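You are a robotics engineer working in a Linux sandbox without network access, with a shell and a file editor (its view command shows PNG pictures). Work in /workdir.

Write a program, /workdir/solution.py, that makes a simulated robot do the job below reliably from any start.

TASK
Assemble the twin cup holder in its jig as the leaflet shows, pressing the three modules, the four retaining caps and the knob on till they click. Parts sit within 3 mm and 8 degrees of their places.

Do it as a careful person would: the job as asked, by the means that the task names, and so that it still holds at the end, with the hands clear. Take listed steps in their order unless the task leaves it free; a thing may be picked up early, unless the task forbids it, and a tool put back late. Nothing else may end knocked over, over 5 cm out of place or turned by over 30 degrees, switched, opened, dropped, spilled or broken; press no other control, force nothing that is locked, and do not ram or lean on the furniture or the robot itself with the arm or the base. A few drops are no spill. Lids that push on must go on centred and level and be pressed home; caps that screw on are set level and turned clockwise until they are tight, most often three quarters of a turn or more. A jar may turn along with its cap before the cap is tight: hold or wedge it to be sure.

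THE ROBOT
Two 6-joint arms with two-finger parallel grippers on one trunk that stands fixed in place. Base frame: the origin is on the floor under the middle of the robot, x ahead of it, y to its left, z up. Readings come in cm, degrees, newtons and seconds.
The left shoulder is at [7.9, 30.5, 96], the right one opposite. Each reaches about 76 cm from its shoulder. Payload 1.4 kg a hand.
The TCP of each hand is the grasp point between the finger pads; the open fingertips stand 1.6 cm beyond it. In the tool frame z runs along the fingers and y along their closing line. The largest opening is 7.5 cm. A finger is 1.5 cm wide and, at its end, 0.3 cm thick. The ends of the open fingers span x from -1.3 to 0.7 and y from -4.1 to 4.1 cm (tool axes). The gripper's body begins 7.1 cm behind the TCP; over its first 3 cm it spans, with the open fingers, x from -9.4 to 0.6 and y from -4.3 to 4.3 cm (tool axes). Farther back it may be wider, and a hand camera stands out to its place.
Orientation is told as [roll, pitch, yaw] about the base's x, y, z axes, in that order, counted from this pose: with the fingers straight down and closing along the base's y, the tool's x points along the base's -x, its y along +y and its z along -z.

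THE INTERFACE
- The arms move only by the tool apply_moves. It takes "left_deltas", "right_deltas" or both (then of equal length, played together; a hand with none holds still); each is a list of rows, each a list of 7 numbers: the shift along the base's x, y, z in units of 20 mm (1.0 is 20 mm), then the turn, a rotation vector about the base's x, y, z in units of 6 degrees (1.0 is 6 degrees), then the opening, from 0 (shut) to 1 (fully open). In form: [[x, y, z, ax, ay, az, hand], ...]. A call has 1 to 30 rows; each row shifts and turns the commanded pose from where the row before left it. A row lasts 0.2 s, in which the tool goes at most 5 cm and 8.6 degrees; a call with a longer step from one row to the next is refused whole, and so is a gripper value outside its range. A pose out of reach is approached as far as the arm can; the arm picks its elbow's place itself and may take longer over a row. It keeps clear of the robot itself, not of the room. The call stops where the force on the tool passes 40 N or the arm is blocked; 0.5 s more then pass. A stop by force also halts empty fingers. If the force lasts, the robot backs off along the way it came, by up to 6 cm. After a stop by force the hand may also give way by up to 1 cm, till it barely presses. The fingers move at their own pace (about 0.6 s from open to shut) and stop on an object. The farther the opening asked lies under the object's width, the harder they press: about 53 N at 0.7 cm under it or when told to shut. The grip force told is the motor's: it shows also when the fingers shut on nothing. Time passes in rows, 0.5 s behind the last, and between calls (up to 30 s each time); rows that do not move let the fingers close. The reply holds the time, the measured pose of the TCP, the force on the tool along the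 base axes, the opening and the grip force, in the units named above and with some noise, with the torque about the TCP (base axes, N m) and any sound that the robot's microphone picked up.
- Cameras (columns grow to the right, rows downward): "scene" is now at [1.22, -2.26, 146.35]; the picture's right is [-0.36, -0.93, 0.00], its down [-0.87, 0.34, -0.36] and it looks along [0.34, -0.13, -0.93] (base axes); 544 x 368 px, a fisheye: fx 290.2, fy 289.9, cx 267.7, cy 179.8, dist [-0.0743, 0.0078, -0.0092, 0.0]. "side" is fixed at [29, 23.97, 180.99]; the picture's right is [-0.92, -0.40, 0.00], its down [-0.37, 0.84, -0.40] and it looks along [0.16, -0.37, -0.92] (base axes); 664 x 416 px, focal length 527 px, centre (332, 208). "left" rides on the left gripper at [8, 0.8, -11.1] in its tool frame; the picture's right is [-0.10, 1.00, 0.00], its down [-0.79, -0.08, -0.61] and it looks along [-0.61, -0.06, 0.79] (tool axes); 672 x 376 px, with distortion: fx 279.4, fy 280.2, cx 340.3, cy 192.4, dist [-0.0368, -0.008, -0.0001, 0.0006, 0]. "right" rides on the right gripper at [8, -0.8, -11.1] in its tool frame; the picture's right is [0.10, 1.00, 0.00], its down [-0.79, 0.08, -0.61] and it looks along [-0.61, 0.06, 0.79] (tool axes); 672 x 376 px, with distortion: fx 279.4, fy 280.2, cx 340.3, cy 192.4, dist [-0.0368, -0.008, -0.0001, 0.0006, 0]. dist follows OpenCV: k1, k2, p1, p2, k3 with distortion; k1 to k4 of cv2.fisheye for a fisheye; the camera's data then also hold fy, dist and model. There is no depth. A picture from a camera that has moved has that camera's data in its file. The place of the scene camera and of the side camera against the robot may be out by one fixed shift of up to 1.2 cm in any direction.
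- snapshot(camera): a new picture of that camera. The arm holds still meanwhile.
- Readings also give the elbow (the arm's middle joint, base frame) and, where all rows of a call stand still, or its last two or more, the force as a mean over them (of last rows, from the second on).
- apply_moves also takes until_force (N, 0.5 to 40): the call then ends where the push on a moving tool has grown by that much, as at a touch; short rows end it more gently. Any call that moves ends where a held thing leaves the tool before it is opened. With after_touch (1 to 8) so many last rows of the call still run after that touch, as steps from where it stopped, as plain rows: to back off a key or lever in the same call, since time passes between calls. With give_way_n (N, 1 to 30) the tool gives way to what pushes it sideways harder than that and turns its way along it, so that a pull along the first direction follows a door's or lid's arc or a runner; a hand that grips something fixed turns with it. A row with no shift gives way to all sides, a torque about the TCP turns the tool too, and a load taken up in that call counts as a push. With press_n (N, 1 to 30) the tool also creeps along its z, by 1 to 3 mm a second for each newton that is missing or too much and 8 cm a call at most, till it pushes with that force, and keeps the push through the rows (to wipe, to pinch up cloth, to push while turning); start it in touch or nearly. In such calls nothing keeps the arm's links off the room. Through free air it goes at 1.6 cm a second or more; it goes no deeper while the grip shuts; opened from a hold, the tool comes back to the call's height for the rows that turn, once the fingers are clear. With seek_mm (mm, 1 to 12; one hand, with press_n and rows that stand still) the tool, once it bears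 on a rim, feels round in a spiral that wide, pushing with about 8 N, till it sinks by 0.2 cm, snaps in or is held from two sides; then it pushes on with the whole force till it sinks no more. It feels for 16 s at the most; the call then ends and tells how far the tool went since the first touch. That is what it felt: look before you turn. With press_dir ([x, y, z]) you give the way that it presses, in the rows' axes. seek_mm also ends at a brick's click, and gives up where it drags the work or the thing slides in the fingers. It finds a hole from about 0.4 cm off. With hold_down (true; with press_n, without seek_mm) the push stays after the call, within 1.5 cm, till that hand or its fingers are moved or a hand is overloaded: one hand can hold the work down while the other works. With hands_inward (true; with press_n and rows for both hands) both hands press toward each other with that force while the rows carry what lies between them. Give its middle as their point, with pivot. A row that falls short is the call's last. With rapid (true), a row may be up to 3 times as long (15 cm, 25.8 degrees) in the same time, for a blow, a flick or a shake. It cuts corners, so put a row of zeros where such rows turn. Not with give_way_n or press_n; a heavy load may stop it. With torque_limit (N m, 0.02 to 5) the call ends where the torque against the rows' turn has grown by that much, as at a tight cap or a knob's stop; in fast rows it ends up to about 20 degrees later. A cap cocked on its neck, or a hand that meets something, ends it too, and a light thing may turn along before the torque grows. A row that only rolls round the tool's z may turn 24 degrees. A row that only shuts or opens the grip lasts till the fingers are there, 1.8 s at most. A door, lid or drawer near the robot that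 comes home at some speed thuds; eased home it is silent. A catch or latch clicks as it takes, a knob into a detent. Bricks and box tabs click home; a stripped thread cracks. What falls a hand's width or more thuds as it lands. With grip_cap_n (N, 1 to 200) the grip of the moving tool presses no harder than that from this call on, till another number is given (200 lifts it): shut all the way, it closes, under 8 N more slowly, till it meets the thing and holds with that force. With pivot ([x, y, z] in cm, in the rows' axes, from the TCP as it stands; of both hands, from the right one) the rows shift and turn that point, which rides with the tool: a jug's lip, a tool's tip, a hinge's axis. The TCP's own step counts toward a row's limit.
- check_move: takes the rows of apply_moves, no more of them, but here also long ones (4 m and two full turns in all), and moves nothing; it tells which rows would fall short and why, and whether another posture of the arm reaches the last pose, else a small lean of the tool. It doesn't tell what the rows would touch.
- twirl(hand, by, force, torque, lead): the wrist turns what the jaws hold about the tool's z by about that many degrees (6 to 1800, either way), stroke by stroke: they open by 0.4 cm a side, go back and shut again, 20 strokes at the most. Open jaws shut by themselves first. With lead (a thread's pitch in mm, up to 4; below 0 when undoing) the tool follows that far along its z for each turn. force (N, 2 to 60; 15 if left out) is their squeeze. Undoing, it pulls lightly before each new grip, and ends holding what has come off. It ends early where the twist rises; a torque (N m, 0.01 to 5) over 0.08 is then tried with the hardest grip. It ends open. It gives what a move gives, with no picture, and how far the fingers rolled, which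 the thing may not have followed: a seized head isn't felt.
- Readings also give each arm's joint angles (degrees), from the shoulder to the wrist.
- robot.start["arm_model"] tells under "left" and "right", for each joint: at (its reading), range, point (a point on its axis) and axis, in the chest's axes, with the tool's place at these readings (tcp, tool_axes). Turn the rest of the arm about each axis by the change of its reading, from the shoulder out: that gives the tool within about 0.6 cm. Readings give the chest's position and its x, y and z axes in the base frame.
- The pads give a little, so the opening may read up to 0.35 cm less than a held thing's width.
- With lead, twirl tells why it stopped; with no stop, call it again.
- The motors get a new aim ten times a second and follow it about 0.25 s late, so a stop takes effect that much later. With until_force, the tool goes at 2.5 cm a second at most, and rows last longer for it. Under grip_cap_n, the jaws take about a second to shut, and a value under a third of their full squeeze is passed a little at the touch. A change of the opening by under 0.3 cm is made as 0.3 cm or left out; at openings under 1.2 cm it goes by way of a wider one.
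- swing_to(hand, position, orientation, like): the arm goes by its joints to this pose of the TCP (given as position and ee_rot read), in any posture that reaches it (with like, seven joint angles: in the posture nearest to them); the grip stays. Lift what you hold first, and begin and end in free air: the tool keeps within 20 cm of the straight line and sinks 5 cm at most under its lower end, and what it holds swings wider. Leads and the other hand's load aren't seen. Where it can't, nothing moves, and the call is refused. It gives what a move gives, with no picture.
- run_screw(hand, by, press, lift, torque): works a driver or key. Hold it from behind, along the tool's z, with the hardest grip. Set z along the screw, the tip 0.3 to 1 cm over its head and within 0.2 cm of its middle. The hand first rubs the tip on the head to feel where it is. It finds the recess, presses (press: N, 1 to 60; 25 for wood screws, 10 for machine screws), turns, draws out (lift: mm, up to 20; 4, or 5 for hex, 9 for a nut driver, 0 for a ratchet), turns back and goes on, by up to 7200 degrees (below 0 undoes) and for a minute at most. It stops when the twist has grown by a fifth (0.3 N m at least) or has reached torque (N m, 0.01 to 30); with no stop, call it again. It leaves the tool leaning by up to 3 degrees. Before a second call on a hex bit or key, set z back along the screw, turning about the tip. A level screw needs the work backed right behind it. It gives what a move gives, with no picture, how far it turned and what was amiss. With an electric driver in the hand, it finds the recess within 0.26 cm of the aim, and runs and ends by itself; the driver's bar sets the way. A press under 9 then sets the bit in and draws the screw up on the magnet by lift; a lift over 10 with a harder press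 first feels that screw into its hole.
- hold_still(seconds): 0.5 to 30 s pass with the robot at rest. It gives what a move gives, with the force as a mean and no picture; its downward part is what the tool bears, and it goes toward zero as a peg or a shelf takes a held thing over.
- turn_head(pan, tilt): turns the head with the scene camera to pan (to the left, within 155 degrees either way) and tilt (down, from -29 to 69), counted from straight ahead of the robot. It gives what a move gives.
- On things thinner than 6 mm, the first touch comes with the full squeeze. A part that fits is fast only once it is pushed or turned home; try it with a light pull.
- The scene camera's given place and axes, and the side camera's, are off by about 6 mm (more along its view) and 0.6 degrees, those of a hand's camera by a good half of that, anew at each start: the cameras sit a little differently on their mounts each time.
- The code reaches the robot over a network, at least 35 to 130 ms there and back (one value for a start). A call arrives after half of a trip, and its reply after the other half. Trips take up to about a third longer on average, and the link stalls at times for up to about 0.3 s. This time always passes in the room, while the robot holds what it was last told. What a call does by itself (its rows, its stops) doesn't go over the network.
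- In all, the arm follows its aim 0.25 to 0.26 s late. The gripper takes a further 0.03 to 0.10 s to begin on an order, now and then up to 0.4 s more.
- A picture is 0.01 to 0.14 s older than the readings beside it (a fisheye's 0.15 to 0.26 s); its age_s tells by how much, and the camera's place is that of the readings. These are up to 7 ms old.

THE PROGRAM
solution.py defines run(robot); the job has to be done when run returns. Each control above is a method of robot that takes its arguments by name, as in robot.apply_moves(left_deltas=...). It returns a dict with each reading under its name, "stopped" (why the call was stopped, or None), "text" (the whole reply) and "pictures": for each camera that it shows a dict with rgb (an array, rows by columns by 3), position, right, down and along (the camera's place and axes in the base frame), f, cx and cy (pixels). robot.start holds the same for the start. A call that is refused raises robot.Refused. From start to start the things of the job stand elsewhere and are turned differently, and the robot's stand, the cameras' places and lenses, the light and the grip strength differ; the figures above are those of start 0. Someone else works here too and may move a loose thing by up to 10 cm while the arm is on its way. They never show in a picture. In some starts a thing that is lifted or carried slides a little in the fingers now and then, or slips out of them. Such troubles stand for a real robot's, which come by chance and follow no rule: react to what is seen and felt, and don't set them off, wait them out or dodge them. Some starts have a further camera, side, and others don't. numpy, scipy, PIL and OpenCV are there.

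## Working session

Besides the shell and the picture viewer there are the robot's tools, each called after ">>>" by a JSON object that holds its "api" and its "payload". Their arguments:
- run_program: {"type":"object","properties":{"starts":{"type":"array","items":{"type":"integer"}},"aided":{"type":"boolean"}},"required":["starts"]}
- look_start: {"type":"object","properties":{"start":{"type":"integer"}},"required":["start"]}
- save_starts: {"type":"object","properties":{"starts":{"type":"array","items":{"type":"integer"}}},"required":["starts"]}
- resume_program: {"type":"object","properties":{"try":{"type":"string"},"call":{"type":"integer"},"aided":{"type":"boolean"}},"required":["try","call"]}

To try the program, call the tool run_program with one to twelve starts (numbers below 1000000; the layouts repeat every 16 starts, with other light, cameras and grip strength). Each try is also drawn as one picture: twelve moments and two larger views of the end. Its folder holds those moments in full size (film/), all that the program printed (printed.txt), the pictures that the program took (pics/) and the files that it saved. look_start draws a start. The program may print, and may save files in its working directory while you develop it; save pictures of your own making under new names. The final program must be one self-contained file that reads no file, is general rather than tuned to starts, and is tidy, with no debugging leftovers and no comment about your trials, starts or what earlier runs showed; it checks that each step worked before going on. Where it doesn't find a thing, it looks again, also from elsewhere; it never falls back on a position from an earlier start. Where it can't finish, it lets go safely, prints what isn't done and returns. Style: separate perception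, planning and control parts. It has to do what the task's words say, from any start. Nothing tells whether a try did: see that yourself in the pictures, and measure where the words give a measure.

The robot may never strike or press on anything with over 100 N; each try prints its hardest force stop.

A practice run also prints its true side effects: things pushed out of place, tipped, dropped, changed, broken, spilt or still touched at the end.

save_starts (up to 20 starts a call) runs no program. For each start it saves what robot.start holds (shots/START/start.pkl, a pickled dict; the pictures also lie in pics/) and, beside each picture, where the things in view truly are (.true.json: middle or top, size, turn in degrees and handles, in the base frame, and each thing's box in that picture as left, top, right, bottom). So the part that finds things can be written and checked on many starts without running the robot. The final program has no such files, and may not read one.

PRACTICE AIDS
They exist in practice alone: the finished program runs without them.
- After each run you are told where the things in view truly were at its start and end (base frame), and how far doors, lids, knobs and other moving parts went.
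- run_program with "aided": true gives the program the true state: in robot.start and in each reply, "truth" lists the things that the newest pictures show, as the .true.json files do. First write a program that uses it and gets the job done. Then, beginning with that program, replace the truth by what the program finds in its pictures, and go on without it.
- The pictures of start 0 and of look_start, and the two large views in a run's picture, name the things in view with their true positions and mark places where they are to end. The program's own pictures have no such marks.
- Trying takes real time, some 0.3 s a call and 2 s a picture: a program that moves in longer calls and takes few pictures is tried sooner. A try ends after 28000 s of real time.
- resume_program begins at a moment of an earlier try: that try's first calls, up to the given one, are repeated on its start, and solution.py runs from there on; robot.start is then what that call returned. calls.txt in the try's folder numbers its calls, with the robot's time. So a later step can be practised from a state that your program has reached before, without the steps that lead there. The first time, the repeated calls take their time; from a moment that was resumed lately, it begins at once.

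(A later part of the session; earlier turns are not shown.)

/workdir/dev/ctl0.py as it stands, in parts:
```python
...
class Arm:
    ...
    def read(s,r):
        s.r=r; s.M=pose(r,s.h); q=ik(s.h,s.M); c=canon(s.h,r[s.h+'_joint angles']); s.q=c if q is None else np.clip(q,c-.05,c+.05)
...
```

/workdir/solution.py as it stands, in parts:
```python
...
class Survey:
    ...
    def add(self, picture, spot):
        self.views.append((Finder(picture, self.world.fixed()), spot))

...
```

```bash
cd /workdir; awk 'length>120{print FNR": "$0}' solution.py; cat dev/src/90_job.py; python - <<'E'
import ast,re,collections
src=open('/workdir/solution.py').read(); t=ast.parse(src)
names=collections.Counter(re.findall(r'[A-Za-z_][A-Za-z_0-9]*',src))
defs=set()
for n in ast.walk(t):
    if isinstance(n,(ast.FunctionDef,ast.ClassDef)): defs.add(n.name)
    if isinstance(n,ast.Name) and isinstance(n.ctx,ast.Store) and n.id.isupper(): defs.add(n.id)
    if isinstance(n,ast.Attribute) and isinstance(n.ctx,ast.Store): defs.add(n.attr)
    if isinstance(n,ast.alias): defs.add(n.asname or n.name)
print('once',[d for d in defs if names[d]<2])
# unused locals / args
for f in ast.walk(t):
    if isinstance(f,ast.FunctionDef):
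        st={n.id for n in ast.walk(f) if isinstance(n,ast.Name) and isinstance(n.ctx,ast.Store)}|{a.arg for a in f.args.args}
        ld={n.id for n in ast.walk(f) if isinstance(n,ast.Name) and isinstance(n.ctx,ast.Load)}
        u=st-ld-{'_','self'}
        if u: print(f.name,f.lineno,u)
E
```

```text
630:              [Grip(x, 1.6, (0, 0, height), cost) for height, cost in ((0.75, 0), (0.95, 0.5), (0.4, 2))], 0.9, 0.0, True),
632:              [Grip(x, 2.1, (0, 0, height), cost) for height, cost in ((0.85, 0), (1.2, 0.5), (0.5, 2))], 0.8, 0.0, True)]
923:     return max((fit for fit in fits if fit.support > 0.8 and fit.count > 200 and abs(fit.pose[2, 3] - HOUSING_TOP) < 2.8),
1325:     USUAL = np.r_[np.zeros(15), -0.18, -0.07, -0.03, -0.02, -0.08, -0.05, 0, 0.09, 0, 0.35, 0.2, 0, 0, 0, 0, 0.02, 0.05, 0]
1437:         return next((p for p in self.parts if p.kind.name == "bezel" and p.place is not None and p is not without), None)
1489:             if norm(step[:2]) < 0.4 and step[2] < part.kind.entry - 0.2 and turn_between(part.kind, part.pose, goal) < 15:
1591:                                for slide in (-0.9, -0.45, 0.45, 0.9)), key=lambda f: f.support * min(f.count, best.count + 20))
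1625:             part.certainty = 0.3 if sighting.score > 0.65 else part.certainty * (turn_between(kind, where, part.pose) < 45)
1633:         arm.calibration.learn(arm.q, arm.trend, picture, sighting.fit, settled(sighting.kind, sighting.fit.pose), unsure)
1980:             return Move(HANDS[h], grasp, grasps.widths[g], goal @ grasps.poses[g] @ inverse(grasp), total, place, height)
2188:         wanted = min(2.2 + 0.1 * np.ptp(cloud, axis=0).max() * bool(len(load)), 0.5 + norm(np.ptp(tools[:, :3, 3], axis=0)) / 4)
2609:         spots = [carry(self.world.housing, (x + offset[0], y + offset[1], TABLE_Z - HOUSING_TOP)) for x, y in self.SPOTS]
2886:             hover = lifted(planned, max(HOVER, np.ptp(carry(before, part.kind.shape.vertices)[:, 2]) + 3) if gripping else 3.5)
2993:         cost, tool, hand = min(((*plan_poke(space, hand, carry(lifted(goal, 0.3), top), opening), hand) for hand in HANDS),
# ======================================================================================
# The job
# ======================================================================================

class Job:
    """Works through the leaflet."""

    MOVES_PER_PART = 24

    def __init__(self, robot):
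        arms = {hand: Arm(robot, hand) for hand in HANDS}
        for arm in arms.values():
            arm.take_over()
        self.world = World(find_housing(robot, arms))
        self.hands, self.watcher = Hands(arms, self.world), Watcher(self.world)
        self.scout = Scout(self.hands, self.watcher)
        self.handler = Handler(self.hands, self.watcher, self.scout)

    def _next_part(self, kind):
        """The loose part of a kind that lies best. One that has gone astray is searched for first."""
        world, place, self.handler.lost_at = self.world, self.handler.lost_at, None
        if world.missing(kind) and (place is not None or not world.loose(kind)):
            self.scout.search(kind, place)
        if not world.loose(kind):
            raise Impasse(f"a {kind.name} is nowhere to be seen")
        return min(world.loose(kind),
                   key=lambda part: (not part.aloft, part.setbacks // 2, norm(part.middle - world.housing[:3, 3])))

    def fit_one(self, kind):
        """Brings one more part of a kind into the housing."""
        wanted, trouble = len(self.world.free_places(kind)) - 1, "it takes too many moves"
        for _ in range(self.MOVES_PER_PART):
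            try:
                self.handler.advance(self._next_part(kind))
            except Setback as setback:
                log('SETBACK', repr(setback))  #dbg
                trouble = setback
            if len(self.world.free_places(kind)) == wanted:
                return
        raise Impasse(f"a {kind.name} does not get into the housing ({trouble})")

    def assemble(self):
        self.scout.take_stock()
        for kind in KINDS.values():
            while self.world.free_places(kind):
                self.fit_one(kind)

    def remaining(self):
        return ", ".join(f"{count} x {kind.name}" for kind in KINDS.values()
                         if (count := len(self.world.free_places(kind))))

    def withdraw(self):
        """Takes both hands clear of the work."""
        for _ in range(3):
            with suppress(Halted):
                self.hands.park()


def run(robot):
    try:
        job = Job(robot)
    except (Impasse, Setback) as trouble:
        print(f"Nothing is assembled: {trouble}.")
        return
    try:
        job.assemble()
        print("The cup holder is assembled.")
    except Impasse as trouble:
        print(f"Not finished: {trouble}. Still to be fitted: {job.remaining()}.")
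    job.withdraw()
once []
seen_edges 275 {'eye'}
_sightings 1749 {'tumbled'}
extra 1954 {'_parts', '_hand'}
```

```bash
cd /workdir; sed -n 1500,1800p solution.py
```

```text
    """A part in a hand, and its pose in the tool frame."""
    arm: "Arm"
    part: Part
    pose: np.ndarray
    width: float

    def __post_init__(self):
        self.first = self.pose

    def allows(self, where):
        """Whether the part can have slid to that pose in the fingers."""
        slide = gap(where @ inverse(self.first) @ shift(*PAD), shift(*PAD))
        return norm(slide[:3]) < 2.0 and (norm(slide[3:]) < 15 or not self.part.kind.flat)

    @property
    def now(self):
        return self.arm.tool @ self.pose

    @property
    def firm(self):
        return not self.arm.grip and self.arm.width > 0.5 * self.width


def most_like(kind, found, expected):
    """Of the poses that are alike for the part, the one nearest to the expected pose."""
    if not kind.folds:
        swing = np.cross(expected[:3, 2], found[:3, 2])
        return pose(turn(unit(swing) * np.arctan2(norm(swing), expected[:3, 2] @ found[:3, 2]) / DEG)
                    @ expected[:3, :3], found[:3, 3]) if expected[:3, 2] @ found[:3, 2] > -0.9 else found
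    alike = found @ kind.symmetries
    return alike[np.einsum("sij,ij->s", alike[:, :3, :3], expected[:3, :3]).argmax()]


class Watcher:
    """Keeps the world, the holds and the calibrations in step with what the hands' cameras show."""

    def __init__(self, world):
        self.world = world

    @staticmethod
    def _fit_cover(picture, cover, focus, hiders):
        """The bezel's parallel edges are easily mixed up, so its turn and depth are held close if that will do."""
        starts = cover.pose, Finder(picture).aligned(cover.kind, cover.pose, 1.0)[1]
        for prior in spread_in_view(0.5, 0.1, 0.04, picture.pose[:3, 3], focus, cover.pose[:3, 3]), spread(0.6, 1.0):
            fit = max((fit_edges(picture, cover.kind.shape, start, prior, hiders) for start in starts),
                      key=lambda f: f.support)
            if fit.support > 0.47:
                break
        return fit

    def anchor(self, arm, picture, hiders=(), without=None, doubt=0.3):
        """Places the arm and its picture against the housing, or against the bezel once that covers it."""
        world = self.world
        cover = world.cover(without)
        hiders = list(hiders) + [body for body in world.fitted(without) if body[0] is not KINDS["bezel"].shape]
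        shape, truth = (cover.kind.shape, cover.pose) if cover else (HOUSING, world.housing)
        if len(edges_in_view(picture, shape, truth)) < 150 or unit(picture.pose[:3, 3] - truth[:3, 3])[2] < 0.15:
            return False
        if cover:
            fit = self._fit_cover(picture, cover, carry(arm.tool, PAD), hiders)
        else:
            fit = fit_housing(picture, truth, doubt, hiders)
        foreseen = norm(gap(fit.pose, truth)[:3]) < 0.5
        glimpse = foreseen and fit.count > 50 and fit.support > 0.75
        if not glimpse and (fit.count < 100 or fit.support < (0.45 if cover else 0.5 if foreseen else 0.65)):
            return False
        arm.calibration.learn(arm.q, arm.trend, picture, fit, truth)
        arm.place(picture)
        return True

    def in_hand(self, hold, picture, loose=1.0):
        """Refines a hold, and tells whether the picture shows the part in it."""
        tool, kind = hold.arm.tool, hold.part.kind
        finder, pinch = Finder(picture, [(HOUSING, self.world.housing)]), carry(tool, PAD)
        ray = unit(pinch - finder.eye)

        def prior(shifts, turns, depth):
            """One view tells little of the depth, so that is held close to what it was."""
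            return spread_in_view(shifts, turns, depth, finder.eye, pinch, hold.now[:3, 3], tool[:3, :3])

        turns = np.array((2, 3, 2) if kind.flat else (0.15, 0.15, 0.15))
        best = finder.judge(kind, hold.now, prior(np.array([0.15, 0.03, 0.15]) * loose, turns * loose, 0.02), 0.35).fit
        if best.support < (0.6 if kind.name == "bezel" else 0.7) and (kind.flat or loose > 1):
            closing, up = tool[:3, 1], hold.now[:3, 2]
            if kind.flat:
                frame = pose(np.array([unit(np.cross(closing, up)), closing, up]).T, pinch)
                doubt = np.array([0.5, 0.05, 0.12, 4, 4, 1.3]) * min(loose, 1)
                slipped = finder.scattered(kind.shape, hold.now, frame, doubt, prior((0.4, 0.05, 0.4), (4, 5, 4), 0.3))
            else:
                slack = prior((0.3, 0.03, 0.3), 1.5 * turns, 0.02)
                slipped = max((finder.judge(kind, shift(*slide * np.cross(ray, closing)) @ hold.now, slack, 0.35).fit
                               for slide in (-0.9, -0.45, 0.45, 0.9)), key=lambda f: f.support * min(f.count, best.count + 20))
            if slipped.merit(best.count) > max(best.support + (0.08 if kind.flat else 0.15), 0.5):
                best = slipped
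        found = inverse(tool) @ most_like(kind, best.pose, hold.now)
        shown = best.support > (0.45 if kind.flat else 0.35) and hold.allows(found)
        if shown:
            hold.pose = found
        return shown

    def over_housing(self, hold, loose=0.5, doubt=0.3):
        """Looks at the housing and the held part together, and tells of each whether it shows."""
        picture = hold.arm.look()
        anchored = self.anchor(hold.arm, picture, [(hold.part.kind.shape, hold.now)], hold.part, doubt)
        return anchored, self.in_hand(hold, picture, loose)

    def resting(self, hold, level):
        """Settles how far from the camera a held part is, while it rests on a surface of that level."""
        if self.over_housing(hold)[0]:
            ray = unit(hold.now[:3, 3] - carry(hold.arm.tool, hold.arm.calibration.camera()[:3, 3]))
            along = (level - hold.now[2, 3]) / min(ray[2], -0.25)
            if abs(along) < 1.2:
                hold.pose = inverse(hold.arm.tool) @ shift(*ray * along) @ hold.now

    @staticmethod
    def _believe(part, sighting, picture):
        """Takes in a sighting of a loose part. A two-faced part is turned round only on the stronger evidence."""
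        kind, where = part.kind, sighting.on_table(picture.pose[:3, 3])
        if kind.two_faced:
            axis = 1 if kind.flat else 2
            opposed = where[:3, axis] @ part.pose[:3, axis] < -0.5
            lead = part.certainty + sighting.margin * (-1 if opposed else 1)
            where = other_way(kind, where) if opposed and lead > 0 else where
            part.certainty = min(abs(lead), 1.0)
        elif kind.stud:
            part.certainty = 0.3 if sighting.score > 0.65 else part.certainty * (turn_between(kind, where, part.pose) < 45)
        part.pose = settled(kind, most_like(kind, where, part.pose))

    @staticmethod
    def _ground(arm, picture, sighting):
        """Corrects the arm's height by a part that is seen to rest on the table."""
        before, doubt = picture.pose, np.r_[sighting.depth_doubt(picture.pose[:3, 3]), 0, 0, 0]
        unsure = np.diag([3, 3, 0.03, 20, 20, 20]) ** 2 + np.outer(doubt, doubt)
        arm.calibration.learn(arm.q, arm.trend, picture, sighting.fit, settled(sighting.kind, sighting.fit.pose), unsure)
        arm.place(picture)
        sighting.fit.pose = picture.pose @ inverse(before) @ sighting.fit.pose

    def locate(self, arm, part):
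        """Finds a loose part anew near where it should lie, and its neighbours with it."""
        world, kind, picture = self.world, part.kind, arm.look()
        anchored = self.anchor(arm, picture, [(p.kind.shape, p.pose) for p in world.loose()])
        finder, others = Finder(picture, world.bodies(part)), [p for p in world.parts if p is not part]
        if part.aloft:
            sighting = finder.nearby(kind, part.pose)
            part.pose = most_like(kind, sighting.fit.pose, part.pose)
            return sighting.sound
        found = [finder.on_table(kind, [part.pose, finder.aligned(kind, part.pose, 1.5)[1]]),
                 *finder.find(kind, part.middle, 3.0)]
        if kind.stud and part.certainty >= 0.2 and abs(part.pose[2, 2]) < 0.5:
            found[0].score += 0.2       # seen from above, the flanks of one that lies on its side barely show
        if max(s.score for s in found) < 0.7:
            found += finder.find(kind, part.middle, 4.0, tumbled=True)
        best = max((s for s in found if not any(overlap(kind, s.fit.pose, p) for p in others)),
                   key=lambda s: s.score, default=None)
        if best is None or best.score < 0.5:
            return False
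        if not anchored:
            self._ground(arm, picture, best)
        drift = shift(*best.middle - part.middle)
        self._believe(part, best, picture)
        for other in world.loose():
            if other is not part and not other.aloft and norm(other.middle - part.middle) < 9 + other.kind.shape.radius:
                finder.hiders = world.bodies(other)
                sighting = finder.on_table(other.kind, [other.pose, drift @ other.pose], reach=0.6)
                if sighting.score > 0.65 and norm(sighting.middle - other.middle) < 2:
                    self._believe(other, sighting, picture)
        return True

    def in_place(self, arm, part, place):
        """The step from its place of a part that shows there, else None."""
        picture, kind = arm.look(), part.kind
        self.anchor(arm, picture, [(kind.shape, part.pose)], part)
        goal = most_like(kind, self.world.housing @ kind.places[place], part.pose)
        finder = Finder(picture, [(HOUSING, self.world.housing), *self.world.fitted(part)])
        prior = spread((0.15, 0.15, 0.5), (2, 2, 3)) if kind.flat else spread((0.04, 0.04, 0.5), 1.0)
        best = max((finder.judge(kind, lifted(goal, height), prior, 0.2)
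                    for height in np.arange(0, min(kind.entry, 1.7) + 0.1, 0.4)), key=lambda s: s.fit.support)
        step = gap(most_like(kind, best.fit.pose, goal), goal)
        return step if best.sound and norm(step[:2]) < 0.4 and step[2] > -0.6 else None


# ======================================================================================
# Perception: the survey of the bench
# ======================================================================================

def overlap(kind, where, part):
    """Whether a part of that kind, at that pose, would lie within a known part or be that part itself."""
    if kind is part.kind and norm(carry(where, kind.shape.centre) - part.middle) < 2.0:
        return True
    points = carry(inverse(part.pose) @ where, kind.shape.skin - 0.1 * kind.shape.skin_normals)
    return (part.kind.shape.distance(points) < 0.15).mean() > 0.2


class Survey:
    """Finds loose parts on the table in several pictures, each taken of one spot of the bench."""

    REACH = 11.5

    def __init__(self, world):
        self.world, self.views = world, []

    def add(self, picture, spot):
        self.views.append((Finder(picture, self.world.fixed()), spot))

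    def _sightings(self, kind, tumbled):
        return [s for finder, spot in self.views for s in finder.find(kind, spot, self.REACH, tumbled)
                if self.world.room(s.middle) > -0.3 and not self.world.in_jig(s.middle)]

    @staticmethod
    def _at_rest(sighting):
        return settled(sighting.kind, sighting.fit.pose)

    def _merit(self, sighting):
        """How well the best placed pictures bear out a sighting; less, if one there came to nothing before."""
        kind, scores = sighting.kind, [sighting.score]
        near = sorted((finder for finder, _ in self.views), key=lambda finder: norm(finder.eye - sighting.middle))
        for finder in near:
            if len(scores) < 4 and finder.sees(kind, sighting.fit.pose):
                scores.append(finder.judge(kind, sighting.fit.pose, spread((1, 1, 0.2), (0.5, 0.5, 5)), 0.8).score)
        merit = np.mean(sorted(scores)[-3:]) * (0.85 + 0.05 * min(len(scores), 3))
        refuted = sum(norm(place - sighting.middle) < 2.0 for place in self.world.phantoms)
        return min(merit, 0.4 + (merit - 0.4) / 2 ** refuted)

    def candidates(self, kind, tumbled=False):
        """The separate sightings of a kind that other pictures bear out, the best first."""
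        sightings = sorted(self._sightings(kind, tumbled),
                           key=lambda s: s.distance / 150 - s.score - 0.2 * min(s.margin, 0.3))
        separate = []
        for sighting in sightings:
            if all(norm(sighting.middle - s.middle) > 1.0 + 0.5 * kind.shape.radius for s in separate):
                separate.append(sighting)
        for sighting in separate:
            sighting.score = self._merit(sighting)
        return sorted(separate, key=lambda s: -s.score)

    def complete(self, kind, tumbled=False, floor=0.4):
        """Adds the missing parts of a kind to the world, as far as the pictures show them."""
        world = self.world
        if world.missing(kind):
            for sighting in self.candidates(kind, tumbled):
                if world.missing(kind) and sighting.score > floor and not any(
                        overlap(kind, sighting.fit.pose, part) for part in world.parts):
                    world.parts.append(Part(kind, self._at_rest(sighting), min(sighting.margin, 0.3)))
        return not world.missing(kind)


class HousingSurvey(Survey):
    """Finds loose parts that have come to lie on or in the housing."""

    def _sightings(self, kind, tumbled):
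        world = self.world
        places = [world.housing @ kind.places[place] for place in world.free_places(kind)]
        return [s for finder, _ in self.views for s in finder.find_aloft(kind, places, world.shelves())
                if world.bears(kind, s.fit.pose)]

    @staticmethod
    def _at_rest(sighting):
        return sighting.fit.pose


# ======================================================================================
# Planning: clearance
# ======================================================================================

PARK = {hand: pose(attitude(0), (26, 33 * side, 99)) for hand, side in SIDE.items()}
NEVER = 1e3     # the cost of what can't be done


class Relief:
    """The heights of the things on and around the table, on a grid, widened by three margins."""

    LOW, CELL, SIZE = np.array([10.0, -75.0]), 0.125, np.array([680, 1080])
    TIGHT, NEAR, WIDE = range(3)

    def __init__(self, world, without=None):
        heights = np.full(self.SIZE, TABLE_Z - 0.1, np.float32)      # the soft arm may graze the table
        for *box, height in FURNITURE:
            corners = carry(world.housing, np.c_[rectangle(*box), np.zeros(4)])[:, :2]
            cv2.fillConvexPoly(heights, np.int32((corners - self.LOW) / self.CELL)[:, ::-1].copy(), TABLE_Z + height)
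        for shape, where in world.bodies(without):
            points = carry(where, shape.skin)
            np.maximum.at(heights, self._cells(points), points[:, 2].astype(np.float32))
        self.layers = [cv2.dilate(heights, np.ones((size, size), np.uint8)) for size in (3, 7, 17)]

    def _cells(self, points):
        cells = np.clip((points[..., :2] - self.LOW) / self.CELL, 0, self.SIZE - 1).astype(np.int32)
        return cells[..., 0], cells[..., 1]

    def height(self, points, layer):
        return self.layers[layer][self._cells(points)]

    def open_ground(self, points):
        """How far points lie from all that stands on the table; the holes in parts don't count as open."""
        _, labels, stats, _ = cv2.connectedComponentsWithStats(np.uint8(self.layers[self.TIGHT] < TABLE_Z + 0.1))
        free = (labels > 0) & (stats[labels, cv2.CC_STAT_AREA] * self.CELL ** 2 > 60)
        return cv2.distanceTransform(np.uint8(free), cv2.DIST_L2, 3)[self._cells(points)] * self.CELL

    def clearance(self, points, layer):
        """The least height of each cloud of points over the relief."""
        return (points[..., 2] - self.height(points, layer)).min(-1)
```

```bash
cd /workdir/dev; cp -r src src_028; cat ed.py; grep -n "raise Setback\|raise Halted\|raise Impasse" src/6*.py src/5*.py; sed -n '/^def transit/,$p' src/64_paths.py; grep -n -B12 -A6 "return Move(HANDS\[h\], grasp, grasps.widths" src/62_grasps.py
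```

```text
import glob
def path(f): return glob.glob('/workdir/dev/src/'+f+'*')[0]
def sub(f,old,new):
    s=open(path(f)).read()
    if old not in s: print('MISSING',f,old[:70]); return
    open(path(f),'w').write(s.replace(old,new,1))
def between(f,a,b,new):
    s=open(path(f)).read()
    try: i=s.index(a); j=s.index(b,i) if b else len(s)
    except ValueError: print('MISSING',f,a[:50],b and b[:40]); return
    open(path(f),'w').write(s[:i]+new+s[j:])
def transit(space, hand, start, end, opening, load=np.zeros((0, 3))):
    """Joint waypoints between two tool poses: up, across at the least safe height, and down.

    The load is a cloud of points in the tool frame.
    """
    calibration = space.calibrations[hand]
    cloud = np.vstack([finger_points(np.eye(4), opening), load])

    def upward(tool, height):
        tools = np.array([tool, *straight(tool, lifted(tool, max(height - tool[2, 3], 0)), 2.0)])
        return within_limits(calibration.readings(tools))

    azimuths = [calibration.readings(tool)[0] for tool in (start, end)]
    stops = [[]] + [[np.r_[azimuth, 10, 100, 70, 0, 0]] for azimuth in (np.mean(azimuths), *azimuths)]
    ways = []
    for height, via in itertools.product(min(start[2, 3], end[2, 3]) + np.arange(0, 22, 2.0), stops):
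        up, down = upward(start, height), upward(end, height)[::-1]
        corners = [up[-1], *via, down[0]]
        across = np.concatenate([np.linspace(a, b, int(np.abs(b - a).max() / 1.5) + 3)
                                 for a, b in zip(corners, corners[1:])])
        tools = calibration.rough_tools(across)
        points = np.concatenate([carry(tools, cloud), space.body_points(hand, tools, across)], -2)
        wanted = min(2.2 + 0.1 * np.ptp(cloud, axis=0).max() * bool(len(load)), 0.5 + norm(np.ptp(tools[:, :3, 3], axis=0)) / 4)
        shortfall = np.maximum(wanted - space.relief.clearance(points, Relief.WIDE), 0).sum()
        ways.append((shortfall, [*up[1:], *via, *down]))
        if not shortfall:
            break
    return min(ways, key=lambda way: way[0])[1]


106-                      for signs in self.kind.corners]
107-            upright = ((lean_of(tools) - 12) / 8.5) ** 2 + (np.maximum(tools[:, 2, 0] * 10, 0) / 4) ** 2
108-            bend = self.space.posture_cost(hand, tools)[1][:, 2] - ELBOW_STRAIGHT
109-            return upright + np.min(tilted or [0], axis=0) + (np.maximum(45 - bend, 0) / 6) ** 2
110-
111-        cost, turns = self._rate(poses, RELEASE_MARGIN, extra)
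112-        cost += (0.6 * np.array(options)[:, 1] + 0.1 * norm(poses[:, :2, 3] - start[:2, 3], axis=1))[:, None, None]
113-        best = cost.argmin(0)
114-
115-        def move(h, g, grasp, total):
116-            place, height = options[best[h, g]]
117-            goal = self.world.housing @ self.kind.places[place] @ self.kind.symmetries[turns[best[h, g], h, g]]
118:            return Move(HANDS[h], grasp, grasps.widths[g], goal @ grasps.poses[g] @ inverse(grasp), total, place, height)
119-        return cost.min(0), move
120-
121-    def _stops(self, rests):
122-        """Poses at which the part can be set down, on a few free spots that suit the one hand, the other or both."""
123-        kind, relief = self.kind, self.space.relief
124-        grid = np.stack(np.meshgrid(np.arange(28, 66, 1.0), np.arange(-55, 40, 1.0), [0.0]), -1).reshape(-1, 3)
--
152-        setting += 0.3 * self.world.brink(stops[:, :3, 3])[:, None, None]
153-        onward = fitting
154-        for _ in range(4):
155-            via = MOVE_COST + setting + (taking + onward).min((1, 2), keepdims=True, initial=NEVER)
156-            onward = np.minimum(fitting, via.min(0, initial=NEVER))
157-
158-        def move(h, g, grasp, total):
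159-            s = via[:, h, g].argmin()
160-            like = Grasps.turned(np.arange(len(grasps.poses)), tilt[s, h, g])[g]
161-            tool = stops[s] @ kind.symmetries[turns[s, h, like]] @ grasps.poses[like]
162-            goal = tool @ inverse(grasp)
163-            goal = lifted(goal, TABLE_Z - carry(goal, kind.shape.vertices)[:, 2].min())
164:            return Move(HANDS[h], grasp, grasps.widths[g], goal, total)
165-        return via.min(0, initial=NEVER), move
166-
167-    def ease(self, poses):
168-        """For each pose, the cost of the best grasp of the part there."""
169-        return self._on_table(poses)[0].min((1, 2))
170-
```

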